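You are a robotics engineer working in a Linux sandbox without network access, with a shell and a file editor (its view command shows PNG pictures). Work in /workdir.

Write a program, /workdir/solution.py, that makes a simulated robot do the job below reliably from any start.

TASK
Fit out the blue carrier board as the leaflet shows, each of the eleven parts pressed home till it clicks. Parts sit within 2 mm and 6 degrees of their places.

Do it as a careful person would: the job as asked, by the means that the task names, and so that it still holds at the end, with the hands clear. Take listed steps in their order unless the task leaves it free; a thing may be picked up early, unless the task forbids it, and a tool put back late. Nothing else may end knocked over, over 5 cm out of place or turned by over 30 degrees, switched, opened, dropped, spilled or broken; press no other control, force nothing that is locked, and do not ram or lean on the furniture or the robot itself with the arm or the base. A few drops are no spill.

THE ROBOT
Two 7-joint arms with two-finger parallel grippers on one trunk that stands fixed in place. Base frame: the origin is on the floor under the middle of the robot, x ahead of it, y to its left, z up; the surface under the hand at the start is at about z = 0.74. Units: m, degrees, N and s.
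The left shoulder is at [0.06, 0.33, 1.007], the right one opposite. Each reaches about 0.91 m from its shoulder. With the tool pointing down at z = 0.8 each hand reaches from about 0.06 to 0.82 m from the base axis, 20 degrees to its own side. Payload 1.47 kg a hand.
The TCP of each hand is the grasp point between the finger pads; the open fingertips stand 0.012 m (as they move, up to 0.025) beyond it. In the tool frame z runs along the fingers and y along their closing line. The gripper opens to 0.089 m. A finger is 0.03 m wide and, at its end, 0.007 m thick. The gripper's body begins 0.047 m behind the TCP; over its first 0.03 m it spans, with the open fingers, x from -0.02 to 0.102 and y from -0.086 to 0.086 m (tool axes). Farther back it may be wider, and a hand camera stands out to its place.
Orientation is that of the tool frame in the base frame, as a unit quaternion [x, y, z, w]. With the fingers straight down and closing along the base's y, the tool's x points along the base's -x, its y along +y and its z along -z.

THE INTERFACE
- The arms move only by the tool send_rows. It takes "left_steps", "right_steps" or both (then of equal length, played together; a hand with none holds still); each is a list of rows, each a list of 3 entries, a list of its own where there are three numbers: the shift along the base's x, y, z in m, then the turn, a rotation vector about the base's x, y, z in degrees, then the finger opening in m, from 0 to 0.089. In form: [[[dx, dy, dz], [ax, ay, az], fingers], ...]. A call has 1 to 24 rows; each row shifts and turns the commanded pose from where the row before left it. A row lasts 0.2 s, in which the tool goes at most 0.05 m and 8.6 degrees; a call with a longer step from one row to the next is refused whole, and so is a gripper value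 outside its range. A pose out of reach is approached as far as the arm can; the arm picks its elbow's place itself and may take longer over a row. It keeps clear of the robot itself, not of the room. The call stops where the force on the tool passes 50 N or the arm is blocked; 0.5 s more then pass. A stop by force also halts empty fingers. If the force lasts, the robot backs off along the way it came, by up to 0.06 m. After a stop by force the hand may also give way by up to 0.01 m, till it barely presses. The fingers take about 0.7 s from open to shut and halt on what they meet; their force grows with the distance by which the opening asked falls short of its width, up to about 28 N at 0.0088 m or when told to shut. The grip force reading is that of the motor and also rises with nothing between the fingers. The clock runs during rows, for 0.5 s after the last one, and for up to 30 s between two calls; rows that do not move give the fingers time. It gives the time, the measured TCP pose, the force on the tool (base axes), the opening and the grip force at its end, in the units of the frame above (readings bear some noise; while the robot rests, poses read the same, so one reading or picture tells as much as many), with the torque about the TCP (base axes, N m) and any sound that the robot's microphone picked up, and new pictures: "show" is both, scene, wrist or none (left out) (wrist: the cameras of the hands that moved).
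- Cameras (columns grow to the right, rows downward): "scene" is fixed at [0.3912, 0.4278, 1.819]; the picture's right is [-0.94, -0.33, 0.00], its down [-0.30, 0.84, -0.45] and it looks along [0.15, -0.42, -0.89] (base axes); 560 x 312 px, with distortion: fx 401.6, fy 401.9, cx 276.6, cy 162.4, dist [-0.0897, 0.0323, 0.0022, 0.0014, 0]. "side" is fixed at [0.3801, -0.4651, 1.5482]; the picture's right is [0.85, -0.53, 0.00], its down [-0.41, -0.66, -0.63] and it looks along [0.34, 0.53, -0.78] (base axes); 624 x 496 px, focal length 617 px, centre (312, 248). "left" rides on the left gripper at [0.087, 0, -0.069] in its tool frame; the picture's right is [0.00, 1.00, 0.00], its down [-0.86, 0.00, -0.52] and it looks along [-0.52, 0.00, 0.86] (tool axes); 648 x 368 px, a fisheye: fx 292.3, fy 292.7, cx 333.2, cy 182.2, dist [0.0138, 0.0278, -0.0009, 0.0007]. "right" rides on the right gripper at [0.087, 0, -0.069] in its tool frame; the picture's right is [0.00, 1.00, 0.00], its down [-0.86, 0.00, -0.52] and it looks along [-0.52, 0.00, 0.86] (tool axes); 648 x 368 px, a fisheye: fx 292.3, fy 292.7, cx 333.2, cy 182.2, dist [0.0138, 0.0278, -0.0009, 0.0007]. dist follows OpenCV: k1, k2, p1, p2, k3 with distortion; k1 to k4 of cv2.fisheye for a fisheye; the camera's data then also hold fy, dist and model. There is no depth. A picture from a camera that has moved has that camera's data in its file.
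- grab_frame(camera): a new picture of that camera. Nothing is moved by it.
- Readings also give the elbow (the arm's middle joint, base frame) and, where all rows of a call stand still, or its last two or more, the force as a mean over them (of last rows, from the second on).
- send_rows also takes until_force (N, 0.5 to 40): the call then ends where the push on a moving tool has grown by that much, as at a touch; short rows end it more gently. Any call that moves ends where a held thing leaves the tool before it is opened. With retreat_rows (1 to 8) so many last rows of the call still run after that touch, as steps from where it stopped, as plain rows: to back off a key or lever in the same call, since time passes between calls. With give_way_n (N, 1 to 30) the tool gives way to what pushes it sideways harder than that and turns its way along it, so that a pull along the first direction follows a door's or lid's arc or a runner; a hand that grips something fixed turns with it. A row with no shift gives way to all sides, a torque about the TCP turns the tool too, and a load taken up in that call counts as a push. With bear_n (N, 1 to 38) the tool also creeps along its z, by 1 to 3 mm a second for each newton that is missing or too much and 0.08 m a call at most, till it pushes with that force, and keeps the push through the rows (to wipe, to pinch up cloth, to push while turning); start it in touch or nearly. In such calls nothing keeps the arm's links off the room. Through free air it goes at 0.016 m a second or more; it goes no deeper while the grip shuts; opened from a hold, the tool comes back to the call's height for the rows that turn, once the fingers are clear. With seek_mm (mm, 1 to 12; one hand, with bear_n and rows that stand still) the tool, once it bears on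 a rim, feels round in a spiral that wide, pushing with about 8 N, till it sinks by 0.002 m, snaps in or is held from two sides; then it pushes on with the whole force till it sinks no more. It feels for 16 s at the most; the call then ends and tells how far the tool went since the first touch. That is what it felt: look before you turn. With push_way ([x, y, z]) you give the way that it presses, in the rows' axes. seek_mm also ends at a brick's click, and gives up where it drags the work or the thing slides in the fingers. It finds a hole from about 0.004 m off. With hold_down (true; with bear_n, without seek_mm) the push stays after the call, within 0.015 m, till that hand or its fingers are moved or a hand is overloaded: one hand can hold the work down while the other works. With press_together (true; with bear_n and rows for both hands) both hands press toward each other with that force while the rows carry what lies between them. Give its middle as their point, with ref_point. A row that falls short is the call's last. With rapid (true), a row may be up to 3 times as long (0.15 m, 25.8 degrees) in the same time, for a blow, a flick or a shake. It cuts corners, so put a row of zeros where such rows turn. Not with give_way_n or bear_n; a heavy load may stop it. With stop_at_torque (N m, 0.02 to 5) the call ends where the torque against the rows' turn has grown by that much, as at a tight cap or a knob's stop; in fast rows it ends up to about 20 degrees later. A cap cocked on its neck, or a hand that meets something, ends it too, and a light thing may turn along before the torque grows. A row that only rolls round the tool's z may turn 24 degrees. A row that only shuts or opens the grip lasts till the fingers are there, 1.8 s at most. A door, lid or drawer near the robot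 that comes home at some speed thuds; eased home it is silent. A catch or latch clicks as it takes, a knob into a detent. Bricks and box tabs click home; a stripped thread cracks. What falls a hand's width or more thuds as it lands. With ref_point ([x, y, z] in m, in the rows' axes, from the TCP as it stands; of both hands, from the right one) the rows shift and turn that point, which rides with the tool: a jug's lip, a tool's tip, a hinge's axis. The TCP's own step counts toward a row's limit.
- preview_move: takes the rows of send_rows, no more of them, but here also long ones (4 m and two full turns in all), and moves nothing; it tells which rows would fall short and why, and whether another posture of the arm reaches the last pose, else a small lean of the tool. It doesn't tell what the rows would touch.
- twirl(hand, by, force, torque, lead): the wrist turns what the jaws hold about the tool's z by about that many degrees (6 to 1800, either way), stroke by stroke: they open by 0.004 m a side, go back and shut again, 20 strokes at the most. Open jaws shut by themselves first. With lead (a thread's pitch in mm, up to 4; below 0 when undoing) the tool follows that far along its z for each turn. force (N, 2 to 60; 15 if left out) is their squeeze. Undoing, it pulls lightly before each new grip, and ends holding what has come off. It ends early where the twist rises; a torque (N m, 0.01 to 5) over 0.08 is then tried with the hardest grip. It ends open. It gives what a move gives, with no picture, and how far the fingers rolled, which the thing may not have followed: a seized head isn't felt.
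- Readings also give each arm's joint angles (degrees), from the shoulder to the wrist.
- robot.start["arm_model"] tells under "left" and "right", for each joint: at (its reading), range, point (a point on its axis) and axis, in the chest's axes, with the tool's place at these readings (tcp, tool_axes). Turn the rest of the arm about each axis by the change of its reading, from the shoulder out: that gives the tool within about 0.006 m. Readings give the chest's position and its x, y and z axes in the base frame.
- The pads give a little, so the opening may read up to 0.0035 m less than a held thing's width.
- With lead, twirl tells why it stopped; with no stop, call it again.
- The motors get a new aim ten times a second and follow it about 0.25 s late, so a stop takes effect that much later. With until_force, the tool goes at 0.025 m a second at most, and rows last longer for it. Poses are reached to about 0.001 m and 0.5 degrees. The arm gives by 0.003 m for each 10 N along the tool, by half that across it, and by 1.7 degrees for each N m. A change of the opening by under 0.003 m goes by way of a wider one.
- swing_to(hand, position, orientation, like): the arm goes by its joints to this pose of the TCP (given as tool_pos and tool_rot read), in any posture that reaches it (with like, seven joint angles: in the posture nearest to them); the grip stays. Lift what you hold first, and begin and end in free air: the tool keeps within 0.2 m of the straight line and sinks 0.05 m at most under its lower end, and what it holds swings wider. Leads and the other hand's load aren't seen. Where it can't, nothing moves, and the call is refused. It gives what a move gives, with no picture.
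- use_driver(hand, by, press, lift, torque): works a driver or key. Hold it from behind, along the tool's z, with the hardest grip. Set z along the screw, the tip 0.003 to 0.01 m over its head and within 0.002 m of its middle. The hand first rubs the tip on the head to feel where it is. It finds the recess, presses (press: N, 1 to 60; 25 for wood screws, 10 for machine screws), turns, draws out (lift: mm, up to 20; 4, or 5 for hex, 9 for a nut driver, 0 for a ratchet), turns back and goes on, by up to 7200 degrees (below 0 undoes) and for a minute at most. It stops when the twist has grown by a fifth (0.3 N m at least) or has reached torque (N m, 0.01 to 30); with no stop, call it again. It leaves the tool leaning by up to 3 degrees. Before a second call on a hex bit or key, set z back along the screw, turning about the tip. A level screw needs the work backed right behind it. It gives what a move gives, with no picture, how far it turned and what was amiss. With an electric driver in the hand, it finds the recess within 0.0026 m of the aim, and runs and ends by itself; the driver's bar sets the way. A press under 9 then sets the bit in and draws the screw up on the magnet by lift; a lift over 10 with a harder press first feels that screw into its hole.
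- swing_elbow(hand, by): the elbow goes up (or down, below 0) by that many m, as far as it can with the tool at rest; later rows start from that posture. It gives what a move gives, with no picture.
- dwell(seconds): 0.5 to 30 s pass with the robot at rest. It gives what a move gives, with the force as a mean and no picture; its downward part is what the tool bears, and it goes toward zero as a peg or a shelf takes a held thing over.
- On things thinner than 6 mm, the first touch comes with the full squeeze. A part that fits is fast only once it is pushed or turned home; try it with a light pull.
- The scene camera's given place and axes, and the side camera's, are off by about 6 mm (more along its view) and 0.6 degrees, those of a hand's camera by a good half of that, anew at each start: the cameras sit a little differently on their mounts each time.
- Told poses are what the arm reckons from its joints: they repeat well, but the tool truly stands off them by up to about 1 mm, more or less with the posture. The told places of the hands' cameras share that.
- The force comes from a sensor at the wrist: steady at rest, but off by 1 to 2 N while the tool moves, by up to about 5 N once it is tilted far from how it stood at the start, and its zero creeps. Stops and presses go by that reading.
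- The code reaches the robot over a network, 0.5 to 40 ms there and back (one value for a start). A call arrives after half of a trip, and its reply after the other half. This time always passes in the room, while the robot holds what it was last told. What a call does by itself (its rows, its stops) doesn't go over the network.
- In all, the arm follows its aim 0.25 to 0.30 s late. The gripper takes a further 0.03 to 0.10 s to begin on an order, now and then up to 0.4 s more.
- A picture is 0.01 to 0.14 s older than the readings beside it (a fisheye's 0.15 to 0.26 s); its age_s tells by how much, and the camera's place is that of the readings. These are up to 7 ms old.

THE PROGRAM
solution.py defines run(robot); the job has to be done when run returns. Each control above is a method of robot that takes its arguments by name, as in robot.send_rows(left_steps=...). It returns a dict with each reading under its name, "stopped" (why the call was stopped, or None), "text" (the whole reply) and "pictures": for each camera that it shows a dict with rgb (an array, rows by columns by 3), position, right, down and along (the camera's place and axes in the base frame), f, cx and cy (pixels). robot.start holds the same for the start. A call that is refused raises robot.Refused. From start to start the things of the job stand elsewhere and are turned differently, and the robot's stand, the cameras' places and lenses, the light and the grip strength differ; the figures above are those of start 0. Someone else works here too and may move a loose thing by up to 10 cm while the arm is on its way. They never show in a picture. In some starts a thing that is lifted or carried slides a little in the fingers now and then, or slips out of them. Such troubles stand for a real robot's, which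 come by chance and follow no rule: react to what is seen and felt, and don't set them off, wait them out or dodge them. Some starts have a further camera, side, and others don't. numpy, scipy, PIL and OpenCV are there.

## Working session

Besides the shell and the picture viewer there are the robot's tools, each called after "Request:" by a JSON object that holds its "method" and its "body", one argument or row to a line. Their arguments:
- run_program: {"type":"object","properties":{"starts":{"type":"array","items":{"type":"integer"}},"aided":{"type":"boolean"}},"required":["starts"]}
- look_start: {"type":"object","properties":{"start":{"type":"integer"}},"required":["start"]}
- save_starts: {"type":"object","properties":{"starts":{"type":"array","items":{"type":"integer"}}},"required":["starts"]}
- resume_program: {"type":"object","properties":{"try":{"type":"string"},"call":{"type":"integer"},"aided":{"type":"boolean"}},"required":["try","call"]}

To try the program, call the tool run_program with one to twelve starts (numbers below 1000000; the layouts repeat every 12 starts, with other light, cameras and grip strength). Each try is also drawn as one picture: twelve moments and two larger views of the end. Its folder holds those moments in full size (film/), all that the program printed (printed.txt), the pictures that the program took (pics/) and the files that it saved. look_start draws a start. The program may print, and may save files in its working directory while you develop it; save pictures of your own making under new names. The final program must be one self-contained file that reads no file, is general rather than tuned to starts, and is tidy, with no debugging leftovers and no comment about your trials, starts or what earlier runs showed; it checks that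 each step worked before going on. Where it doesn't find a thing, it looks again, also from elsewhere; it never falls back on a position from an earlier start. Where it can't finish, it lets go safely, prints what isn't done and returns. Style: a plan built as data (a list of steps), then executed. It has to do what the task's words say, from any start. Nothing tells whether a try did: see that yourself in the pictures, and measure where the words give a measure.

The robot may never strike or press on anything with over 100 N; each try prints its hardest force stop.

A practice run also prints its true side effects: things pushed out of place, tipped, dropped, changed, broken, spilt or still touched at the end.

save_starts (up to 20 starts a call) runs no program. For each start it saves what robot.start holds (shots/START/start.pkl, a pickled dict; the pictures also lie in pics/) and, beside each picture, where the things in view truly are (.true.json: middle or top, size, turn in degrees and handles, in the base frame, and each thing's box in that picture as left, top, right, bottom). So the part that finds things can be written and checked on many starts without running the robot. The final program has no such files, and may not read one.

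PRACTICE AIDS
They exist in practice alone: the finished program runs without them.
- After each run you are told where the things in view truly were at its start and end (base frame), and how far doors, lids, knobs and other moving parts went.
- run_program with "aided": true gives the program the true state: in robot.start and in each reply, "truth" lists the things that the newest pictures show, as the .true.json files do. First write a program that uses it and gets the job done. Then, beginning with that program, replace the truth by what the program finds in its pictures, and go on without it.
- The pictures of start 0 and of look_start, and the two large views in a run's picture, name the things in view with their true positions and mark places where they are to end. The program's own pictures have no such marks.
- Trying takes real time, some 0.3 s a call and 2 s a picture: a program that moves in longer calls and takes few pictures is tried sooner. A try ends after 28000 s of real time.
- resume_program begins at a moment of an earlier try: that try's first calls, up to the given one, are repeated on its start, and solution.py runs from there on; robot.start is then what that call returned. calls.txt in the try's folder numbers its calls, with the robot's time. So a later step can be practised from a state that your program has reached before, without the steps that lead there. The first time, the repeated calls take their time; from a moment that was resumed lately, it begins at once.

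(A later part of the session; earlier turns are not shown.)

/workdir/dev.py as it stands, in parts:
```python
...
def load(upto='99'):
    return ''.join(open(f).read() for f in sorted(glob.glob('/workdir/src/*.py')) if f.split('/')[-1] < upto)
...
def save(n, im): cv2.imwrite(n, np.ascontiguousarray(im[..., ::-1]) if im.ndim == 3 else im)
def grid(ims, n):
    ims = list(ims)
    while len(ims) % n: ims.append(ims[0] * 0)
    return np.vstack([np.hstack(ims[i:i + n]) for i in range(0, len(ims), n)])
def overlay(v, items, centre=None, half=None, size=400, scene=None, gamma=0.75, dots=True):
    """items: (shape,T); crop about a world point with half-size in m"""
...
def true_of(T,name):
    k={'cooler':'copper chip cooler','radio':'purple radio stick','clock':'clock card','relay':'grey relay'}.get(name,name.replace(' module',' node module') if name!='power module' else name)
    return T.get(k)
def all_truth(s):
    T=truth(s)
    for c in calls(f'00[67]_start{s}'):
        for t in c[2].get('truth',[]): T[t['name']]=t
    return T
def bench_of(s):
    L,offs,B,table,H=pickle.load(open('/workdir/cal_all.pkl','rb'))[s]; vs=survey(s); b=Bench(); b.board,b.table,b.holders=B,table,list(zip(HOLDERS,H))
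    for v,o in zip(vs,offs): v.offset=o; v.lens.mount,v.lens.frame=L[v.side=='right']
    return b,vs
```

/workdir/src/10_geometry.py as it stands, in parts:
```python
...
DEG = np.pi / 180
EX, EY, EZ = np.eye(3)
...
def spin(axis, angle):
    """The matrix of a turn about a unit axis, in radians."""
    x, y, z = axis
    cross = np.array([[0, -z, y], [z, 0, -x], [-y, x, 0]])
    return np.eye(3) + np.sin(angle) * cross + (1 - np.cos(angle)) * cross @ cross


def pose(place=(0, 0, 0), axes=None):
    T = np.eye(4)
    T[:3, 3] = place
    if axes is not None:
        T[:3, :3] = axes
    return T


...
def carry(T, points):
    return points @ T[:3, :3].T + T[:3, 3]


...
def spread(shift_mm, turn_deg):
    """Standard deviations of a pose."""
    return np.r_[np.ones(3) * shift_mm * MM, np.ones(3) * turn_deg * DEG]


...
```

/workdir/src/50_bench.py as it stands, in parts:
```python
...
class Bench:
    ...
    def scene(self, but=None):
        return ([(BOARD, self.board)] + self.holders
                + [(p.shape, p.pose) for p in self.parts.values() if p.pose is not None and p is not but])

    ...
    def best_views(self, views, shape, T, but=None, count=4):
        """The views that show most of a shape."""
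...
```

```bash
cd /workdir; cat src/40_arm.py src/50_bench.py
```

```text
# ---------------------------------------------------------------- the arms

class Linkage:
    """Forward and closed-form inverse kinematics of one arm, whose joints turn about z and y in turn."""

    def __init__(self, start, side):
        model = start["arm_model"][side]
        self.limits = np.radians(model["range"])
        T, points, axes = pose(start["chest position"]), [], []
        for point, axis, angle in zip(np.array(model["point"]), unit(np.array(model["axis"])), np.radians(model["at"])):
            points.append(carry(T, point))
            axes.append(T[:3, :3] @ axis)
            T = T @ pose(point, spin(axis, -angle)) @ pose(-point)
        tool = T @ pose(model["tcp"], np.array(model["tool_axes"]).T)
        self.signs = np.round(np.sum(axes, 1))
        self.shoulder, self.rest = points[0], np.round(tool[:3, :3])
        self.upper, self.fore, self.hand = (v * [1, 0, 1] for v in (
            points[3] - points[0], points[4] - points[3], tool[:3, 3] - points[4]))
        self.span = np.linalg.norm(self.upper) + np.linalg.norm(self.fore)

    def tool(self, joints):
        R, place = np.eye(3), self.shoulder
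        for index, angle in enumerate(joints * self.signs):
            R = R @ spin(EY if index % 2 else EZ, angle)
            place = place + R @ {2: self.upper, 3: self.fore, 5: self.hand}.get(index, np.zeros(3))
        return pose(place, R @ self.rest)

    def postures(self, T, slack=0.006):
        """Joint angles that reach the pose with some slack, and how awkward each set is."""
        def turns(axes, *angles):
            return Rotation.from_euler(axes, np.column_stack(angles)).as_matrix()

        def pitch(v):
            return np.arctan2(v[..., 0], v[..., 2])

        roll = np.tile(np.arange(-168, 169, 3) * DEG, 2)
        flipped = np.arange(len(roll)) >= len(roll) // 2
        wrist_axes = T[:3, :3] @ self.rest.T @ turns("Z", -roll)
        reach = T[:3, 3] - wrist_axes @ self.hand - self.shoulder
        length = np.linalg.norm(reach, axis=1)
        upper, fore = np.linalg.norm(self.upper), np.linalg.norm(self.fore)
        elbow = (np.arccos(((length ** 2 - upper ** 2 - fore ** 2) / (2 * upper * fore)).clip(-1, 1))
                 + pitch(self.upper) - pitch(self.fore))
        in_fore = turns("Y", -elbow) @ self.upper + self.fore
        in_wrist = np.einsum("nij,ni->nj", wrist_axes, reach)
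        sine = -in_wrist[:, 1] / in_fore[:, 0]
        forearm = np.arcsin(sine.clip(-1, 1))
        forearm = np.where(flipped, np.copysign(np.pi, forearm) - forearm, forearm)
        wrist = np.arctan2(np.cos(forearm) * in_fore[:, 0], in_fore[:, 2]) - pitch(in_wrist)
        wrist = (wrist + np.pi) % (2 * np.pi) - np.pi
        R = wrist_axes @ turns("YZY", -wrist, -forearm, -elbow)
        first = np.column_stack([np.arctan2(R[:, 1, 2], R[:, 0, 2]), np.arccos(R[:, 2, 2].clip(-1, 1)),
                                 np.arctan2(R[:, 2, 1], -R[:, 2, 0])])
        back = np.abs(first[:, 2]) > np.pi / 2
        first[back] = first[back] * [1, -1, 1] - np.copysign(np.pi, first[back]) * [1, 0, 1]
        joints = np.column_stack([first, elbow, forearm, wrist, roll]) * self.signs
        room = np.minimum(joints - self.limits[:, 0], self.limits[:, 1] - joints).min(1)
        good = (length < self.span - slack) & (np.abs(sine) < 1) & (room > 6 * DEG)
        awkward = (0.5 * first[:, 2] ** 2 + 0.3 * forearm ** 2 + 0.3 * (first[:, 0] - np.arctan2(reach[:, 1], reach[:, 0])) ** 2
                   + 5 * (0.45 - room).clip(0) + 20 * (0.03 - (R @ self.upper)[:, 2]).clip(0)
                   + 20 * (-0.12 - reach[:, 2]).clip(0) + 20 * (length - self.span + 0.03).clip(0))
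        return joints[good], awkward[good]

    def posture(self, T, near):
        """The best joint angles for the pose and their cost, or None."""
        joints, awkward = self.postures(T)
        if not len(joints):
            return None
        cost = awkward + 0.15 * np.linalg.norm(joints - near, axis=1)
        return joints[cost.argmin()], cost.min()


def between(A, B, step=0.04, turn=8.0):
    """The poses after A on the straight way to B."""
    length, angle = gap(A, B)
    count = int(max(1, np.ceil(length / step), np.ceil(angle / turn)))
    return [nudged(A, difference(A, B) * k / count) for k in range(1, count + 1)]


class Arm:
    """One arm: what it reads, and its plain moves. Poses are in the board-registered frame."""

    def __init__(self, robot, side, mounts):
        self.robot, self.side, self.mounts = robot, side, mounts
        self.sign = 1 if side == "left" else -1
        self.linkage = Linkage(robot.start, side)
        self.camera_bias, self.bias = np.zeros(6), np.zeros(6)
        self.grip = 0.089
        self.note(robot.start)

    def note(self, reply):
        self.reply = reply
        self.reading = pose(reply[f"{self.side}_tool_pos"], Rotation.from_quat(reply[f"{self.side}_tool_rot"]).as_matrix())
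        self.opening = reply[f"{self.side}_grip_width"]
        self.force = np.array(reply[f"{self.side}_wrist_force"])
        self.joints = np.radians(reply[f"{self.side}_joint angles"])
        return reply

    @property
    def tool(self):
        return nudged(self.reading, self.bias)

    def send(self, rows, **options):
        """Plays rows of shift and turn; returns why they were stopped, if they were."""
        rows = [[v[:3].tolist(), (v[3:] / DEG).tolist(), float(self.grip)] for v in rows]
        for first in range(0, len(rows), 24):
            reply = self.note(self.robot.send_rows(**{f"{self.side}_steps": rows[first:first + 24]}, **options))
            if reply["stopped"]:
                return reply["stopped"]
        return None

    def move(self, *goals, step=0.04, **options):
        path = [self.tool]
        for goal in goals:
            path += between(path[-1], goal, step)
        return self.send([difference(a, b) for a, b in zip(path, path[1:])], **options)

    def shift(self, by, step=0.04, **options):
        return self.move(shifted(self.tool, by), step=step, **options)

    def swing(self, goal, joints):
        goal = nudged(goal, -self.bias)
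        return self.note(self.robot.swing_to(hand=self.side, position=goal[:3, 3].tolist(), like=(joints / DEG).tolist(),
                                             orientation=Rotation.from_matrix(goal[:3, :3]).as_quat().tolist()))["stopped"]

    def fingers(self, opening):
        self.grip = min(opening, 0.089)
        self.send([np.zeros(6)] * 2)

    def rest(self, seconds=0.5):
        self.note(self.robot.dwell(seconds=seconds))

    def look(self):
        self.rest()
        picture = self.robot.grab_frame(camera=self.side)["pictures"][self.side]
        view = View(picture, self.side, self.opening, self.mounts)
        view.offset, view.reading = self.camera_bias.copy(), self.reading
        return view


def aimed(place, yaw=0.0, lean=0.0, toward=EX):
    """A tool pose pointing down, turned by yaw, with its tips leant by so many degrees toward a level direction."""
    return pose(place, spin(np.cross(toward, EZ), lean * DEG) @ spin(EZ, yaw * DEG) @ DOWN)


# ---------------------------------------------------------------- what is known of the bench

TABLE_GUESS = 0.74
BOARD_HEIGHT, HOLDER_HEIGHT = 0.02, 0.014
BOARD = Shape(board_boxes(), 3)
HOLDERS = [Shape([box(length, 72, (0, HOLDER_HEIGHT / MM), "wood")], 3) for length in (275, 140)]
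SIDES_UP = [turned(EX, 90), turned(EX, -90), pose(), turned(EX, 180), turned(EY, 90), turned(EY, -90)]


def fit_mount(views):
    """Fits a camera's mount to the edges of its own fingers."""
    fingers, lens = Shape(finger_boxes(views[0].opening), 2), views[0].lens
    for reaches in ((16, 12, 8), (5, 3, 2)):
        outlines = [Outline(view, fingers, view.tool, []) for view in views]
        lens.mount = adjust(outlines, lambda v: [inverse(CAMERA @ twist(v))] * len(views), lens.mount, spread(3.5, 0.3), reaches)


def calibrate(views, board):
    """Fits one camera's mount and the board's pose together; gives that pose and how well it agrees."""
    fingers, lens = Shape(finger_boxes(views[0].opening), 2), views[0].lens
    deviations = np.r_[spread(3.5, 0.5), spread((8, 8, 3), (0.15, 0.15, 3)), np.tile(spread(0.2, 0.06), len(views))]
    values = np.r_[lens.mount, np.zeros(len(deviations) - 6)]

    def locate(v):
        on_board = [inverse(nudged(view.told, v[12 + 6 * k:18 + 6 * k]) @ twist(v[:6])) @ nudged(board, v[6:12])
                    for k, view in enumerate(views)]
        return on_board + [inverse(CAMERA @ twist(v[:6]))] * len(views)

    for reaches in ((8, 6, 4), (4, 3, 2), (2, 1.5)):
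        outlines = [Outline(view, BOARD, nudged(board, values[6:12]), view.scene) for view in views]
        outlines += [Outline(view, fingers, view.tool, []) for view in views]
        values = adjust(outlines, locate, values, deviations, reaches)
        lens.mount = values[:6]
    for view, offset in zip(views, values[12:].reshape(-1, 6)):
        view.offset = offset
    found, due = sum(outline.support(local) for outline, local in zip(outlines[:len(views)], locate(values)))
    return nudged(board, values[6:12]), found / due


def levelled(T):
    return pose(T[:3, 3], spin(EZ, np.arctan2(T[1, 0], T[0, 0])))


def resting(shape, T, floor):
    """The pose raised or lowered till the shape touches a level floor."""
    return shifted(T, EZ * (floor - carry(T, shape.corners)[:, 2].min()))


class Bench:
    """The board, the holders and the parts, as far as they have been seen."""

    def __init__(self):
        self.parts = make_parts()
        self.table, self.board, self.holders, self.leaflet = TABLE_GUESS, None, [], None

    def scene(self, but=None):
        return ([(BOARD, self.board)] + self.holders
                + [(p.shape, p.pose) for p in self.parts.values() if p.pose is not None and p is not but])

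    def seat(self, part):
        return self.board @ part.seat

    def find_board(self, views):
        chart = Chart(views, [], (0.58, 0), 0.4, 3 * MM)
        guesses = chart.search(BOARD, [pose(EZ * (self.table + BOARD_HEIGHT))], range(0, 360, 3), count=3)
        matches = [fit(views, BOARD, T @ turned(EZ, turn), [], spread((8, 8, 4), (0.5, 0.5, 3)), (10, 7, 5, 3, 2))
                   for T in guesses for turn in (0, 180)]
        best = max(matches, key=lambda match: match.merit)
        if best.merit < 0.2:
            raise Trouble("the board is not to be seen")
        self.board = levelled(best.pose)

    def register(self, groups):
        """Calibrates each hand's views and brings both arms into one frame, with the board level in it."""
        boards = []
        for views in groups:
            views[0].lens.frame = pose()
            board, agreement = calibrate(views, self.board)
            if agreement < 0.42:
                raise Trouble("the board's edges do not agree between the views")
            boards.append(board)
        self.board = levelled(nudged(boards[0], difference(*boards) / 2))
        self.table = self.board[2, 3] - BOARD_HEIGHT
        for views, board in zip(groups, boards):
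            views[0].lens.frame = self.board @ inverse(board)

    def find_holders(self, views):
        self.holders = []
        chart = Chart(views, self.scene(), self.board[:3, 3], 0.5, 2.5 * MM)
        for shape in HOLDERS:
            guesses = chart.search(shape, [pose(EZ * self.table)], range(0, 180, 2), count=12)
            matches = [fit(self.best_views(views, shape, T), shape, T, self.scene(), spread((6, 6, 0.3), (0.1, 0.1, 3)), (8, 5, 3, 2))
                       for T in [T for T in guesses if not self.clashes(shape, shifted(T, 0.004 * EZ))][:3]]
            best = max(matches, key=lambda match: match.merit, default=None)
            if best and best.merit > 0.15:
                self.holders.append((shape, best.pose))
            self.note = best

    def clashes(self, shape, T, but=None):
        """Whether the body of a shape would lie inside the table or a known thing."""
        points = carry(T, shape.faces[shape.faces[:, 2] >= 0][::3])
        return (points[:, 2].min() < self.table - 0.003
                or any((other.clearance(carry(inverse(at), points)) < -0.0004).mean() > 0.12 and
                       other.clearance(carry(inverse(at), points)).min() < -0.0018 for other, at in self.scene(but)))

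    def best_views(self, views, shape, T, but=None, count=4):
        """The views that show most of a shape."""
        points = carry(T, shape.faces[::max(1, len(shape.faces) // 25)])
        worth = []
        for view in views:
            distance = np.linalg.norm(points - view.eye, axis=1)
            clear = trace(view.scene + self.scene(but), view.eye, points)[0] > distance - 0.003
            worth.append((clear * view.inside(view.project(points)) * (view.eye[2] - points[:, 2]) / distance ** 3).sum())
        return [views[k] for k in np.argsort(worth)[::-1][:count] if worth[k] > 0.2 * max(worth)]

    def refine(self, part, views, T, deviations, reaches=(4, 3, 2, 1.5)):
        views = self.best_views(views, part.shape, T, part)
        if views:
            match = fit(views, part.shape, T, self.scene(part), deviations, reaches)
            if not self.clashes(part.shape, match.pose, part):
                return match
        return Match(T, 0.0, 0.0)

    def usual_stances(self, part):
        if part.slotted:
            return [pose(EZ * (self.table + HOLDER_HEIGHT))]
        return [resting(part.shape, T, self.table) for T in (SIDES_UP[2:3] if part.name == "cooler" else SIDES_UP[:2])]

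    def find(self, part, views, chart):
        """The best match for a part anywhere on the chart."""
        yaws = range(0, 360, 6)
        guesses = chart.search(part.shape, self.usual_stances(part), yaws, count=6)
        matches = [self.refine(part, views, T, spread((2, 2, 0.5), (1.5, 1.5, 5))) for T in guesses]
        self.log = list(zip(chart.scores, matches))
        return max(matches, key=lambda match: match.merit)
```

```bash
cd /workdir; cat dev.py dev_tail.py t_cal.py t_find.py t_all.sh exp_survey.py build.sh
```

```text
import glob, pickle, sys, time, json
def load(upto='99'):
    return ''.join(open(f).read() for f in sorted(glob.glob('/workdir/src/*.py')) if f.split('/')[-1] < upto)
exec(compile(load(), 'src', 'exec'))
np.set_printoptions(precision=4, suppress=True, linewidth=170)
def save(n, im): cv2.imwrite(n, np.ascontiguousarray(im[..., ::-1]) if im.ndim == 3 else im)
def grid(ims, n):
    ims = list(ims)
    while len(ims) % n: ims.append(ims[0] * 0)
    return np.vstack([np.hstack(ims[i:i + n]) for i in range(0, len(ims), n)])
def overlay(v, items, centre=None, half=None, size=400, scene=None, gamma=0.75, dots=True):
    """items: (shape,T); crop about a world point with half-size in m"""
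    if centre is None: o = np.zeros(2); k = size / 648; sh = (size, int(368 * k))
    else:
        c = v.project(np.array(centre)); h = half / np.linalg.norm(v.eye - centre) * 292; o = c - h; k = size / (2 * h); sh = (size, size)
    im = cv2.warpAffine(v.image, np.array([[k, 0, -k * o[0]], [0, k, -k * o[1]]]), sh, flags=cv2.INTER_CUBIC)
    im = (255 * (im.clip(0, 255) / 255) ** gamma).astype(np.uint8)
    for s, T in items if dots else []:
        ol = Outline(v, s, T, [x for x in (v.scene if scene is None else scene) if x[0] is not s])
        for p in (v.project(carry(T, ol.points)) - o) * k:
            cv2.circle(im, (int(p[0] * 16), int(p[1] * 16)), 16, (0, 255, 255), -1, cv2.LINE_AA, 4)
    return im
def refit_faces(obs, boxes, step, keyf=None, fixed=(), reach=2.0, prior=0.5):
    """obs: list of (view, T, scene); every distinct (axis, value, group) is one unknown; returns shifts in mm"""
    S = Shape(boxes, step); keys = {}; rows = []; rhs = []; W = []
    for v, T, scene in obs:
        ol = Outline(v, S, T, scene)
        if len(ol.points) < 4: continue
        loc = inverse(v.camera) @ T; ol.measure(loc, reach); e = ol.misfit(loc)
        J = [(ol.misfit(loc @ pose(a * 1e-5)) - e) * 100 for a in np.eye(3)]
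        P = ol.points[:, None]
        on = (np.isclose(P, S.low, atol=1e-7) | np.isclose(P, S.high, atol=1e-7)) & (ol.ways[:, None] < .5)
        within = ((P > S.low - 1e-7) & (P < S.high + 1e-7)).all(2)
        bi = ((on.sum(2) == 2) & within).argmax(1)
        for n in range(len(e)):
            r = {}
            for a in range(3):
                if ol.ways[n, a] < .5:
                    k = ('xyz'[a], round(ol.points[n, a] * 1000, 2), keyf(bi[n]) if keyf and a < 2 else '')
                    if k[:2] not in fixed: r[keys.setdefault(k, len(keys))] = J[a][n]
            rows.append(r); rhs.append(e[n]); W.append(ol.weights[n])
    A = np.zeros((len(rows), len(keys)), np.float32)
    for i, r in enumerate(rows):
        for k, x in r.items(): A[i, k] = x
    e = np.array(rhs); W = np.array(W); x = np.zeros(len(keys))
    for _ in range(8):
        w = W / (1 + ((e + A @ x) / 0.5) ** 2)
        x = -np.linalg.solve(A.T @ (A * w[:, None]) + np.eye(len(x)) / prior ** 2, A.T @ (w * e))
    return {k: (round(k[1] + x[i], 2), int((A[:, i] != 0) @ w)) for k, i in keys.items()}, np.median(np.abs(e + A @ x))
def show_faces(res, mn=8):
    G = {}
    for k, v in sorted(res[0].items(), key=lambda kv: (str(kv[0][2]), kv[0][0], kv[0][1])):
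        if v[1] >= mn: G.setdefault((k[2], k[0]), []).append(f'{k[1]:g}>{v[0]:g}')
    for k, v in G.items(): print(k, ' '.join(v))
    print('median residual', res[1])
def calls(run):
    f = open((glob.glob(f'/workdir/runs/{run}/calls.pkl') or glob.glob(f'/workdir/runs/{run}*/calls.pkl'))[0], 'rb'); out = []
    try:
        while True: out.append(pickle.load(f))
    except (EOFError, pickle.UnpicklingError): return out
def truth(s):
    T = {}
    for f in glob.glob(f'/workdir/shots/{s}/pics/*.true.json'):
        for t in json.load(open(f))['things']: T[t['name']] = t
    return T
def fit_pose(views, S, T, dev=spread(3,6), reaches=(8,5,3,2,1.5), rounds=2, scene=None):
    for r in range(rounds):
        ols=[Outline(v,S,T,v.scene+(scene or [])) for v in views]; C=[inverse(v.camera) for v in views]
        p=adjust(ols,lambda p:[c@nudged(T,p) for c in C],np.zeros(6),dev,reaches if r==0 else reaches[-2:])
        T=nudged(T,p)
    s=sum(o.support(c@T) for o,c in zip(ols,C))
    return T,s[0]/s[1]
def best_pose(views,S,t,lying,scene=None):
    out=[]
    for k in range(4):
        for f in ((1,-1) if lying else (0,)):
            R=spin(EZ,(t['yaw']+90*k)*DEG)@spin(EX,f*90*DEG)
            T=pose(np.array(t['centre'])-R@S.middle,R)
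            out.append(fit_pose(views,S,T,scene=scene)+(k,f))
    return sorted(out,key=lambda o:-o[1])
def views_of(run):
    C=calls(run); M={'left':Lens(),'right':Lens()}; vs=[]; last=C[0][2]
    for i,c in enumerate(C):
        if c[0]=='grab_frame':
            side=c[1]['camera']; v=View(c[2]['pictures'][side],last[side+'_grip_width'],M[side]); v.side=side; v.call=i
            v.reading=pose(last[side+'_tool_pos'],Rotation.from_quat(last[side+'_tool_rot']).as_matrix()); vs.append(v)
        elif isinstance(c[2],dict) and 'left_tool_pos' in c[2]: last=c[2]
    return vs
def survey(s): return views_of(f'00[67]_start{s}')
def true_of(T,name):
    k={'cooler':'copper chip cooler','radio':'purple radio stick','clock':'clock card','relay':'grey relay'}.get(name,name.replace(' module',' node module') if name!='power module' else name)
    return T.get(k)
def all_truth(s):
    T=truth(s)
    for c in calls(f'00[67]_start{s}'):
        for t in c[2].get('truth',[]): T[t['name']]=t
    return T
def bench_of(s):
    L,offs,B,table,H=pickle.load(open('/workdir/cal_all.pkl','rb'))[s]; vs=survey(s); b=Bench(); b.board,b.table,b.holders=B,table,list(zip(HOLDERS,H))
    for v,o in zip(vs,offs): v.offset=o; v.lens.mount,v.lens.frame=L[v.side=='right']
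    return b,vs


# ======================= development hooks
import pickle as _pickle
class Recorder:
    def __init__(s, robot):
        s._r = robot; s.start = robot.start; s.Refused = robot.Refused; s.n = 0
        s._f = open('calls.pkl', 'wb'); _pickle.dump(('start', {}, robot.start), s._f)
    def __getattr__(s, name):
        def call(**kw):
            try: out = getattr(s._r, name)(**kw)
            except s.Refused as e:
                _pickle.dump((name, kw, str(e)), s._f); print('REFUSED', name, e); raise
            s.n += 1
            _pickle.dump((name, kw, out), s._f); s._f.flush()
            extra = [l for l in out['text'].split('\n') if not l.startswith(('t:', 'left_', 'right_', 'chest', 'taken', 'left joints', 'right joints', '[{', 'stopped in row')) and l]
            if extra: print(f'   #{s.n} {name}:', ' | '.join(extra)[:330])
            return out
        return call
exec(open('/workdir/dev.py').read())
out={}
for s in range(12):
    vs=survey(s); G=[[v for v in vs if v.side==side] for side in ('left','right')]; b=Bench(); t=time.time()
    for g in G: fit_mount(g[:2])
    m0=[g[0].lens.mount.copy() for g in G]
    b.find_board(G[0][:2]); B0=b.board
    b.register(G); t1=time.time()
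    b.find_holders(vs); T=all_truth(s)
    print(s,np.round(B0[:3,3]*1e3),np.round(b.board[:3,3]*1e3,1),[np.round((g[0].lens.mount-m)[:3]*1e3,1) for g,m in zip(G,m0)],[(np.round(h[1][:2,3]*1e3-np.array(T[n]['centre'][:2])*1e3,1),round(np.arctan2(h[1][1,0],h[1][0,0])/DEG%180-(T[n]['yaw']+90)%180,1)) for h,n in zip(b.holders,('module holder','card holder')) if n in T],len(b.holders),round(b.note.edges,2),round(b.note.colour,2),round(t1-t,1),round(time.time()-t1,1),T.get('carrier board leaflet',{}).get('centre'),T.get('carrier board leaflet',{}).get('yaw'))
    out[s]=([(g[0].lens.mount,g[0].lens.frame) for g in G],[v.offset for v in vs],b.board,b.table,[h[1] for h in b.holders])
pickle.dump(out,open('cal_all.pkl','wb'))
exec(open('/workdir/dev.py').read())
res={}
for s in map(int,sys.argv[1:]):
    b,vs=bench_of(s); T=all_truth(s); t=time.time()
    ch=Chart(vs,b.scene(),(0.57,b.board[1,3]),np.array([0.32,0.34]),1.25*MM); line=f'{s}:'
    for p in b.parts.values():
        m=b.find(p,vs,ch); p.pose=m.pose; c=np.array(true_of(T,p.name)['centre'])
        err=lambda m:np.linalg.norm(carry(m.pose,p.shape.middle)-c)*1e3
        k=[i for i,(sc,x) in enumerate(b.log) if x is m][0]; wrong=[(x.merit,sc) for sc,x in b.log if err(x)>6]+[(0,0)]
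        line+=f' {p.name[:3]}{p.name[-1]} {"!!" if err(m)>2.5 else ""}{err(m):.1f} #{k} {m.edges:.2f}*{m.colour:.2f}/{max(wrong)[0]:.2f} |'
    print(line,round(time.time()-t,1)); res[s]={k:p.pose for k,p in b.parts.items()}
    pickle.dump(res[s],open(f'/tmp/poses{s}.pkl','wb'))
(python3 $1 0 1 2 3 4 5 > /tmp/o1 2>&1 &  python3 $1 6 7 8 9 10 11 > /tmp/o2 2>&1; wait; cat /tmp/o1 /tmp/o2)
BOARDS = {0:(0.627,0.004),1:(0.642,-0.04),2:(0.6,-0.01),3:(0.586,0.013),4:(0.59,0.072),5:(0.59,-0.09),6:(0.588,-0.045),7:(0.583,0.012),8:(0.587,-0.039),9:(0.59,-0.04),10:(0.592,-0.04),11:(0.594,-0.037)}
RED = {0:(0.761,0.15),1:(0.78,0.092),2:(0.729,0.15),3:(0.707,0.166),4:(0.72,0.197),5:(0.717,0.053),6:(0.717,0.11),7:(0.694,0.162),8:(0.717,0.103),9:(0.702,0.103),10:(0.709,0.095)}
SURVEY = [(-0.22, 0.13, 0, 0), (0.04, 0.14, 0, 5), (-0.02, 0.03, 90, 0), (0.14, 0.06, 180, 20), (-0.07, 0.19, 270, 0)]
def run(robot):
    robot = Recorder(robot)
    T = {t['name']: t for t in robot.start['truth']}
    lay = min(RED, key=lambda k: np.hypot(*(np.array(RED[k]) - T['red node module']['centre'][:2])))
    B = np.array(BOARDS[lay])
    mounts = {'left': np.zeros(6), 'right': np.zeros(6)}
    arms = [Arm(robot, s, mounts) for s in ('left', 'right')]
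    def go(a, G):
        r = a.linkage.posture(G, a.joints)
        if r is None: print('unreachable', a.side, G[:3, 3]); return False
        t = a.reply['t']; far = np.abs(r[0] - a.joints).max() > 110 * DEG
        a.swing(G, r[0]) if far else a.move(G)
        print(a.side, far, np.round(r[0] / DEG), np.round(a.joints / DEG), np.round(gap(a.tool, G), 4), round(a.reply['t'] - t, 1))
        return True
    go(arms[1], aimed((0.33, -0.36, 0.98), -90))
    for a in arms:
        go(a, aimed((0.45, a.sign * 0.10, 0.95))); a.look()
        for dx, dy, yaw, lean in SURVEY:
            G = aimed((0, 0, 0), a.sign * yaw, lean)
            G = shifted(G, np.r_[B + [dx, a.sign * dy], 0.945] - (G @ CAMERA)[:3, 3])
            if go(a, G): a.look()
        go(a, aimed((0.33, a.sign * 0.36, 0.98), a.sign * 180))
#!/bin/bash
# build.sh [extra files]: src + extras -> solution.py
cd /workdir; cat src/*.py "$@" > solution.py; python3 -m py_compile solution.py && wc -l solution.py
```

```bash
cd /workdir; cat > /tmp/a.py <<'E'
exec(open('/workdir/dev.py').read())
b,vs=bench_of(8)
save('v/sv8.png',grid([v.image.clip(0,255).astype(np.uint8) for v in vs[:6]],2))
print(json.dumps(all_truth(8),indent=0).replace('\n',' ')[:5000])
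E
python3 /tmp/a.py; ls runs; ls shots | head -40
```

```text
{ "red node module": { "name": "red node module", "centre": [ 0.717, 0.103, 0.77 ], "size": [ 0.008, 0.066, 0.047 ], "yaw": -90.0, "tilt": 0, "foot_top_z": [ 0.747, 0.794 ] }, "yellow node module": { "name": "yellow node module", "centre": [ 0.622, 0.145, 0.77 ], "size": [ 0.008, 0.066, 0.047 ], "yaw": -90.0, "tilt": 0, "foot_top_z": [ 0.747, 0.794 ] }, "green node module": { "name": "green node module", "centre": [ 0.717, 0.145, 0.77 ], "size": [ 0.008, 0.066, 0.047 ], "yaw": -90.0, "tilt": 0, "foot_top_z": [ 0.747, 0.794 ] }, "orange node module": { "name": "orange node module", "centre": [ 0.622, 0.103, 0.77 ], "size": [ 0.008, 0.066, 0.047 ], "yaw": -90.0, "tilt": 0, "foot_top_z": [ 0.747, 0.794 ] }, "clock card": { "name": "clock card", "centre": [ 0.637, -0.192, 0.765 ], "size": [ 0.007, 0.026, 0.034 ], "yaw": -98.0, "tilt": 0, "foot_top_z": [ 0.748, 0.782 ] }, "purple radio stick": { "name": "purple radio stick", "centre": [ 0.631, -0.233, 0.767 ], "size": [ 0.008, 0.016, 0.039 ], "yaw": -98.0, "tilt": 0, "foot_top_z": [ 0.747, 0.786 ] }, "power module": { "name": "power module", "centre": [ 0.416, 0.126, 0.746 ], "size": [ 0.012, 0.042, 0.037 ], "yaw": -17.0, "tilt": 90, "foot_top_z": [ 0.74, 0.752 ] }, "grey relay": { "name": "grey relay", "centre": [ 0.437, 0.025, 0.748 ], "size": [ 0.016, 0.023, 0.033 ], "yaw": 132.0, "tilt": 90, "foot_top_z": [ 0.74, 0.756 ] }, "red fuse": { "name": "red fuse", "centre": [ 0.411, -0.141, 0.743 ], "size": [ 0.006, 0.019, 0.022 ], "yaw": 59.0, "tilt": 88, "foot_top_z": [ 0.739, 0.746 ] }, "blue fuse": { "name": "blue fuse", "centre": [ 0.387, -0.084, 0.743 ], "size": [ 0.006, 0.019, 0.022 ], "yaw": -14.0, "tilt": 88, "foot_top_z": [ 0.739, 0.746 ] }, "copper chip cooler":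 { "name": "copper chip cooler", "centre": [ 0.383, 0.049, 0.749 ], "size": [ 0.03, 0.03, 0.018 ], "yaw": -21.0, "tilt": 0, "foot_top_z": [ 0.74, 0.758 ] }, "yellow deck": { "name": "yellow deck", "centre": [ 0.527, -0.33, 0.757 ], "size": [ 0.12, 0.104, 0.034 ], "yaw": -93.0, "tilt": 0, "foot_top_z": [ 0.74, 0.774 ] }, "card holder": { "name": "card holder", "centre": [ 0.594, -0.207, 0.747 ], "size": [ 0.072, 0.14, 0.014 ], "yaw": -98.0, "tilt": 0, "foot_top_z": [ 0.74, 0.754 ] }, "yellow patch lead": { "name": "yellow patch lead", "centre": [ 0.53, 0.233, 0.743 ], "corners": [ [ 0.48, 0.251, 0.742 ], [ 0.48, 0.215, 0.742 ], [ 0.598, 0.211, 0.746 ], [ 0.598, 0.254, 0.746 ] ], "top_z": 0.746 }, "red patch lead": { "name": "red patch lead", "centre": [ 0.529, 0.317, 0.743 ], "corners": [ [ 0.476, 0.333, 0.742 ], [ 0.478, 0.297, 0.742 ], [ 0.598, 0.296, 0.746 ], [ 0.598, 0.339, 0.746 ] ], "top_z": 0.746 }, "yellow patch plug": { "name": "yellow patch plug", "centre": [ 0.621, 0.254, 0.746 ], "size": [ 0.014, 0.012, 0.048 ], "yaw": -90.0, "tilt": 90, "foot_top_z": [ 0.74, 0.752 ] }, "blue patch lead": { "name": "blue patch lead", "centre": [ 0.529, 0.402, 0.743 ], "corners": [ [ 0.474, 0.414, 0.742 ], [ 0.478, 0.382, 0.742 ], [ 0.598, 0.381, 0.746 ], [ 0.598, 0.424, 0.746 ] ], "top_z": 0.746 }, "module holder": { "name": "module holder", "centre": [ 0.624, 0.124, 0.747 ], "size": [ 0.072, 0.275, 0.014 ], "yaw": -90.0, "tilt": 0, "foot_top_z": [ 0.74, 0.754 ] }, "carrier board leaflet": { "name": "carrier board leaflet", "centre": [ 0.875, -0.058, 0.873 ], "size": [ 0.42, 0.193, 0.265 ], "yaw": -90.0, "tilt": 0, "foot_top_z": [ 0.74, 1.005 ] }, "red patch plug": { "name": "red patch plug", "centre": [ 0.621, 0.296, 0.746 ], "size": [ 0.014, 0.012, 0.048 ], "yaw": -90.0, "tilt":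 90, "foot_top_z": [ 0.74, 0.752 ] }, "green deck": { "name": "green deck", "centre": [ 0.527, -0.482, 0.757 ], "size": [ 0.12, 0.104, 0.034 ], "yaw": -92.0, "tilt": 0, "foot_top_z": [ 0.74, 0.774 ] }, "green patch lead": { "name": "green patch lead", "centre": [ 0.529, 0.488, 0.743 ], "corners": [ [ 0.475, 0.504, 0.742 ], [ 0.477, 0.473, 0.742 ], [ 0.598, 0.466, 0.746 ], [ 0.598, 0.509, 0.746 ] ], "top_z": 0.746 }, "blue deck": { "name": "blue deck", "centre": [ 0.667, -0.33, 0.757 ], "size": [ 0.12, 0.104, 0.034 ], "yaw": -87.0, "tilt": 0, "foot_top_z": [ 0.74, 0.774 ] }, "roof fan": { "name": "roof fan", "centre": [ 0.787, -0.36, 0.75 ], "size": [ 0.05, 0.05, 0.02 ], "yaw": -82.0, "tilt": 0, "foot_top_z": [ 0.74, 0.76 ] } }
002_start0
004_start8
005_start8
006_start1
006_start2
007_start0
007_start10
007_start11
007_start3
007_start4
007_start5
007_start6
007_start7
007_start8
007_start9
008_start8
009_start8
010_start8
011_start8
012_start8
0
1
10
1001
1002
1003
11
12
13
14
17
2
23
24
29
3
4
5
500004
500005
6
7
8
9
```

View /workdir/v/sv8.png

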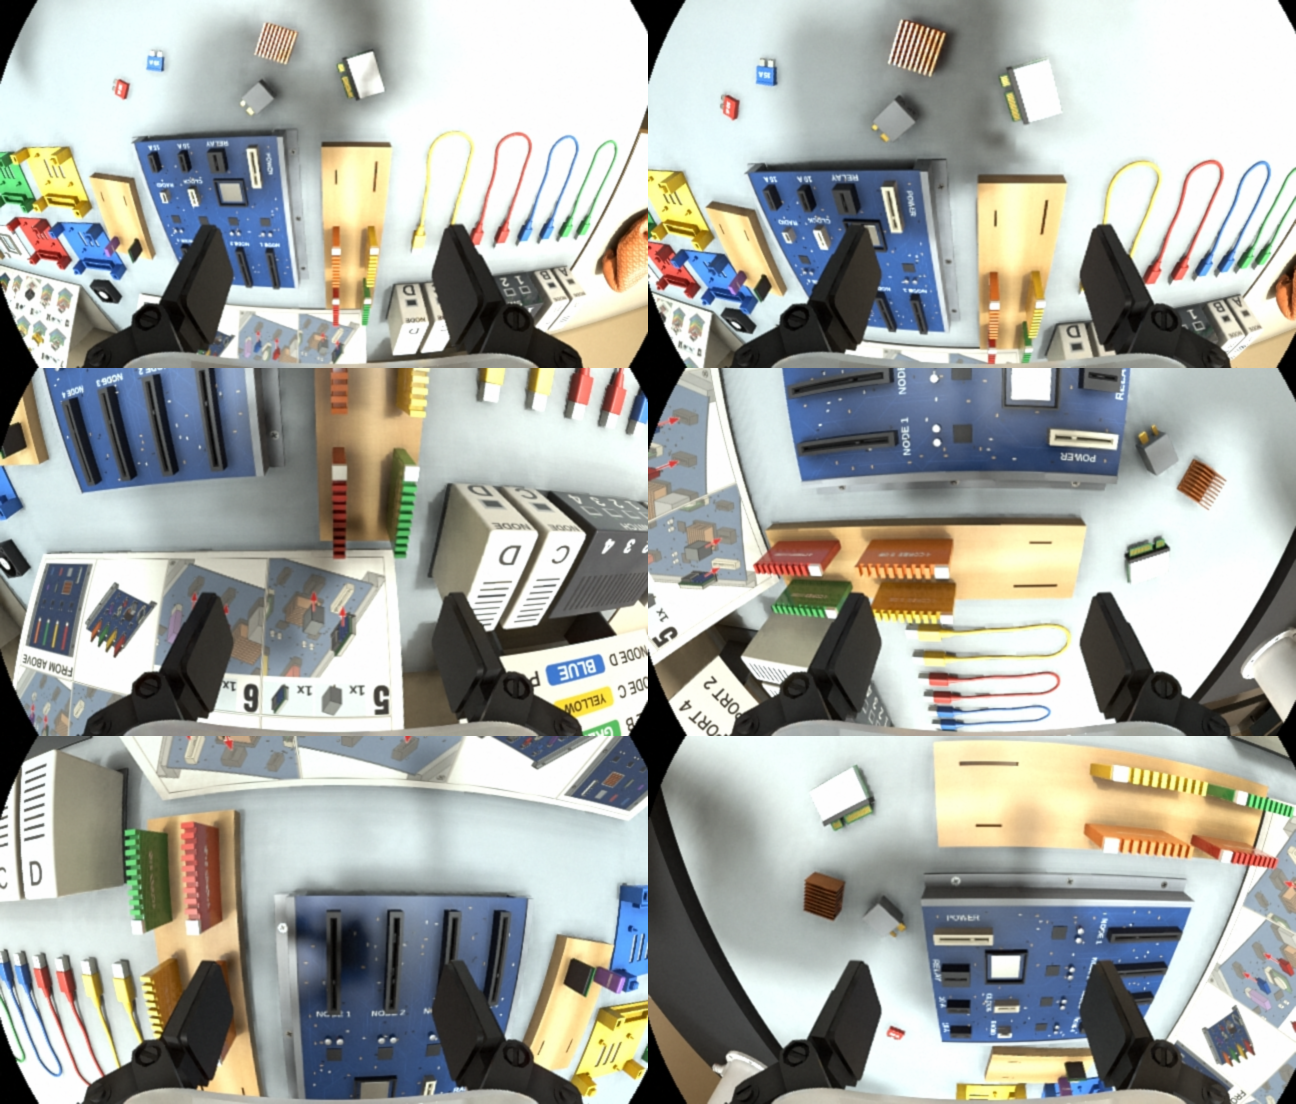

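View /workdir/start0/pics/000_side.png

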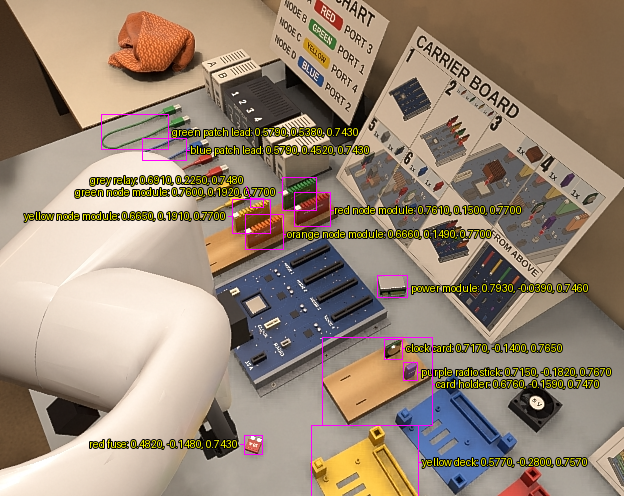

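```bash
cd /workdir; cat > t_ref.py <<'E'
exec(open('/workdir/dev.py').read())
for s in map(int,sys.argv[1:]):
    b,vs=bench_of(s); T=all_truth(s); line=f'{s}:'
    off=np.array([0,0,b.table-0.74])
    for rnd in range(2):
      for p in b.parts.values():
        t=true_of(T,p.name); c=np.array(t['centre'])+off; out=[]
        if rnd: cands=[p.pose]
        elif t['tilt']<20: cands=[spin(EZ,(t['yaw']+90*k)*DEG) for k in ((1,) if p.slotted else range(2))]
        else: cands=[spin(EZ,(t['yaw']+90*k)*DEG)@spin(EX,f*90*DEG)@spin(ax,a*DEG) for k in range(4) for f in (1,-1) for ax,a in ([(EX,0)] if t['foot_top_z'][1]<0.7405+p.shape.bounds[1,1]*2+0.003 else [(EX,25),(EX,-25),(EZ,25),(EZ,-25),(EX,0)])]
        for R in cands:
            P=R if rnd else pose(c-R@p.shape.middle,R)
            views=b.best_views(vs,p.shape,P,p,count=6 if rnd else 3)
            if views: out.append(fit(views,p.shape,P,b.scene(p),spread((0.7,0.7,0.5),3 if t['tilt']>20 else 0.5),(3,2,2,1.5)))
        m=max(out,key=lambda m:m.edges*(0.3+m.colour)); p.pose=m.pose
        if rnd: line+=f' {p.name[:3]}{p.name[-1]} {np.round((carry(m.pose,p.shape.middle)-c)*1e3,1)} {m.edges:.2f}*{m.colour:.2f} |'
    print(line); pickle.dump({k:p.pose for k,p in b.parts.items()},open(f'/workdir/ref/poses{s}.pkl','wb'))
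E
mkdir -p ref; time bash t_all.sh t_ref.py
```

```text
0: rede [-0.5  1.   0.1] 0.63*0.68 | yele [0.1 0.7 0.5] 0.59*0.82 | gree [0.  0.8 0.5] 0.61*0.24 | orae [-0.2  0.6  0.1] 0.61*0.95 | coor [ 0.8  0.6 -0.5] 0.61*0.94 | rado [-0.4 -0.1  0.3] 0.39*0.43 | clok [ 0.1  0.1 -1.8] 0.58*0.25 | rely [-0.2  1.3 -0.8] 0.52*0.76 | powe [ 0.2  0.5 -1.5] 0.53*0.75 | blue [ 0.3  0.6 -0.8] 0.68*0.79 | rede [ 0.4  0.6 -0.7] 0.64*0.81 |
1: rede [-0.8  0.6  0.1] 0.63*0.74 | yele [-1.1 -0.3  0.5] 0.55*0.79 | gree [-0.3  0.4  0.5] 0.58*0.32 | orae [-0.5 -0.2  0.2] 0.57*0.93 | coor [ 0.6 -0.6 -0.5] 0.60*0.84 | rado [0.5 0.3 0.3] 0.43*0.48 | clok [ 0.1 -0.1 -1.8] 0.55*0.35 | rely [ 0.1 -0.1 -0.4] 0.41*0.93 | powe [-0.2 -0.6  0. ] 0.49*0.73 | blue [ 0.4 -0.6 -0.4] 0.65*0.79 | rede [-0.4 -0.3 -0.5] 0.56*0.69 |
2: rede [-0.9  0.1  0.1] 0.61*0.69 | yele [-0.6 -0.2  0.5] 0.58*0.79 | gree [-0.6  0.1  0.4] 0.54*0.24 | orae [-0.8 -0.2  0. ] 0.57*0.95 | coor [-0.5  0.3 -1. ] 0.65*0.84 | rado [-1.   0.2  0.1] 0.40*0.49 | clok [-0.1  0.4 -1.1] 0.54*0.31 | rely [ 0.6 -0.3  0. ] 0.42*0.92 | powe [-0.   0.5  0.6] 0.50*0.75 | blue [-0.4 -0.2 -0. ] 0.61*0.75 | rede [-0.3 -0.1 -0.4] 0.67*0.79 |
3: rede [-0.2  0.1  0.2] 0.61*0.71 | yele [-0.1 -0.6  0.4] 0.54*0.76 | gree [-0.3  0.   0.5] 0.60*0.26 | orae [ 0.2 -0.6 -0. ] 0.60*0.95 | coor [ 0.3 -0.1 -0.7] 0.74*0.87 | rado [-0.1  0.2  0.5] 0.46*0.44 | clok [ 0.5 -0.2 -0.8] 0.50*0.23 | rely [ 0.1 -0.6 -0.4] 0.46*0.92 | powe [ 0.7 -0.6 -1.3] 0.61*0.76 | blue [ 0.8 -0.9 -0.8] 0.72*0.79 | rede [-0.  -0.4 -1. ] 0.70*0.77 |
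4: rede [ 0.2 -0.2  0.2] 0.56*0.67 | yele [ 0.  -0.5  0.4] 0.46*0.76 | gree [-0.1 -0.3  0.5] 0.50*0.23 | orae [ 0.4 -0.4 -0. ] 0.53*0.91 | coor [ 0.8 -1.  -0.5] 0.59*0.75 | rado [ 1.1 -0.9  0.5] 0.47*0.49 | clok [ 0.3 -0.4 -1.5] 0.61*0.33 | rely [ 0.8 -1.1 -1.3] 0.45*0.92 | powe [ 0.7 -0.4 -0.6] 0.50*0.74 | blue [-0.  -0.6 -0.8] 0.66*0.79 | rede [ 0.6 -0.6 -1.3] 0.65*0.74 |
5: rede [-0.5  0.8  0.1] 0.60*0.71 | yele [-0.5  0.6  0.4] 0.52*0.79 | gree [-0.4  0.8  0.3] 0.56*0.26 | orae [-0.3  0.5  0.1] 0.57*0.94 | coor [-0.5  0.3 -0.2] 0.61*0.88 | rado [ 0.6 -0.5  0.3] 0.45*0.47 | clok [-0.7  0.3 -1.9] 0.57*0.26 | rely [ 0.3  0.6 -0.5] 0.44*0.89 | powe [ 0.3 -0.5 -0.2] 0.51*0.69 | blue [ 0.1  0.7 -1.3] 0.66*0.83 | rede [-0.7  0.1 -0.3] 0.57*0.69 |
6: rede [-0.6 -0.2  0.2] 0.62*0.68 | yele [-0.5 -0.9  0.3] 0.57*0.78 | gree [-0.6 -0.1  0.3] 0.56*0.22 | orae [-0.3 -0.9  0.1] 0.59*0.95 | coor [ 0.6 -0.6 -1. ] 0.68*0.91 | rado [ 0.3 -0.2  0.3] 0.46*0.54 | clok [ 0.2 -0.5 -1.8] 0.52*0.28 | rely [ 0.9  0.4 -1.3] 0.43*0.87 | powe [-0.2 -0.7 -0.9] 0.56*0.72 | blue [ 0.6 -0.7 -0.4] 0.65*0.80 | rede [-0.1 -0.5 -0.4] 0.63*0.70 |
7: rede [-0.6  0.6  0.1] 0.61*0.70 | yele [-0.2 -0.4  0.4] 0.58*0.79 | gree [0.2 0.5 0.2] 0.55*0.22 | orae [ 0.1 -0.2 -0.1] 0.57*0.95 | coor [ 0.8 -0.5 -0.3] 0.63*0.90 | rado [-0.3  0.  -1. ] 0.45*0.54 | clok [0.3 0.1 0.2] 0.46*0.28 | rely [ 0.8  0.2 -1.3] 0.42*0.82 | powe [ 1.  -0.2 -1.1] 0.51*0.77 | blue [ 0.2  0.  -1. ] 0.60*0.84 | rede [-0.2  0.2 -0.9] 0.63*0.82 |
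8: rede [-0.5  1.6  0.3] 0.65*0.75 | yele [-0.6  1.3  0.6] 0.58*0.80 | gree [-0.6  1.6  0.7] 0.58*0.30 | orae [-0.3  1.2  0.2] 0.60*0.94 | coor [ 0.2  0.7 -0.6] 0.64*0.84 | rado [-0.3  1.3 -1.2] 0.45*0.46 | clok [-0.2  1.2  0.5] 0.47*0.34 | rely [ 0.   0.4 -0.3] 0.45*0.91 | powe [-0.6  1.4  0.2] 0.17*0.71 | blue [ 0.1  0.2 -1.1] 0.62*0.72 | rede [-0.1  0.8 -1.1] 0.61*0.66 |
9: rede [ 0.2 -0.2  0.1] 0.61*0.70 | yele [-0.  -0.3  0.3] 0.59*0.79 | gree [-0.2 -0.3  0.3] 0.57*0.23 | orae [ 0.5 -0.4 -0.1] 0.62*0.93 | coor [-0.3 -0.1 -0.6] 0.57*0.90 | rado [-0.1 -0.6  0.1] 0.41*0.48 | clok [-0.2 -0.   0.5] 0.49*0.28 | rely [-0.4 -0.  -1.3] 0.42*0.81 | powe [-0.2  0.2 -1.2] 0.55*0.72 | blue [-0.3 -1.2 -0.7] 0.69*0.85 | rede [-0.   0.1 -1. ] 0.66*0.80 |
10: rede [ 0.5  1.1 -0.6] 0.26*0.72 | yele [-0.9  1.9  0.1] 0.36*0.76 | gree [ 0.9  2.5 -0.3] 0.36*0.28 | orae [-1.6 -0.6  0.4] 0.28*0.92 | coor [-1.5 -0.   0.2] 0.51*0.93 | rado [-1.3  0.1  0.2] 0.37*0.50 | clok [-1.5 -0.1 -1.7] 0.45*0.24 | rely [-2.4  0.3 -0.4] 0.42*0.92 | powe [-1.7  0.1 -3.3] 0.37*0.79 | blue [-1.5 -0.7 -0.1] 0.51*0.82 | rede [-1.9 -0.  -0.1] 0.62*0.82 |
11: rede [-0.2  1.5  0. ] 0.66*0.71 | yele [-0.1  1.4  0.4] 0.63*0.81 | gree [-0.1  1.4  0.4] 0.57*0.26 | orae [0.1 1.3 0.1] 0.63*0.94 | coor [ 0.1 -0.1 -0.7] 0.52*0.91 | rado [ 0.8  1.7 -0.2] 0.53*0.56 | clok [ 0.5  1.3 -1. ] 0.50*0.33 | rely [ 0.2  0.9 -1.7] 0.47*0.84 | powe [-0.2  0.3  0.7] 0.59*0.72 | blue [ 0.4  0.8 -1.2] 0.72*0.86 | rede [ 0.1  0.6 -0.9] 0.63*0.71 |
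real	0m41.832s
user	1m14.738s
sys	0m0.597s
```

```bash
cd /workdir; ls ref; cat > t_sheet.py <<'E'
exec(open('/workdir/dev.py').read())
name=sys.argv[1]; ims=[]
for s in map(int,sys.argv[2].split(',')):
    b,vs=bench_of(s); P=pickle.load(open(f'ref/poses{s}.pkl','rb'))
    for k,T in P.items(): b.parts[k].pose=T
    p=b.parts[name]; r=np.linalg.norm(p.shape.bounds[1]-p.shape.middle)
    for v in b.best_views(vs,p.shape,p.pose,p,count=int(sys.argv[3])):
        for d in (0,1): ims.append(overlay(v,[(p.shape,p.pose)],carry(p.pose,p.shape.middle),r*1.1,200,v.scene+b.scene(p),dots=d))
save('v/sheet.png',grid(ims,8))
E
python3 t_sheet.py clock 0,1,2,3,8 4
```

```text
poses0.pkl
poses1.pkl
poses10.pkl
poses11.pkl
poses2.pkl
poses3.pkl
poses4.pkl
poses5.pkl
poses6.pkl
poses7.pkl
poses8.pkl
poses9.pkl
```

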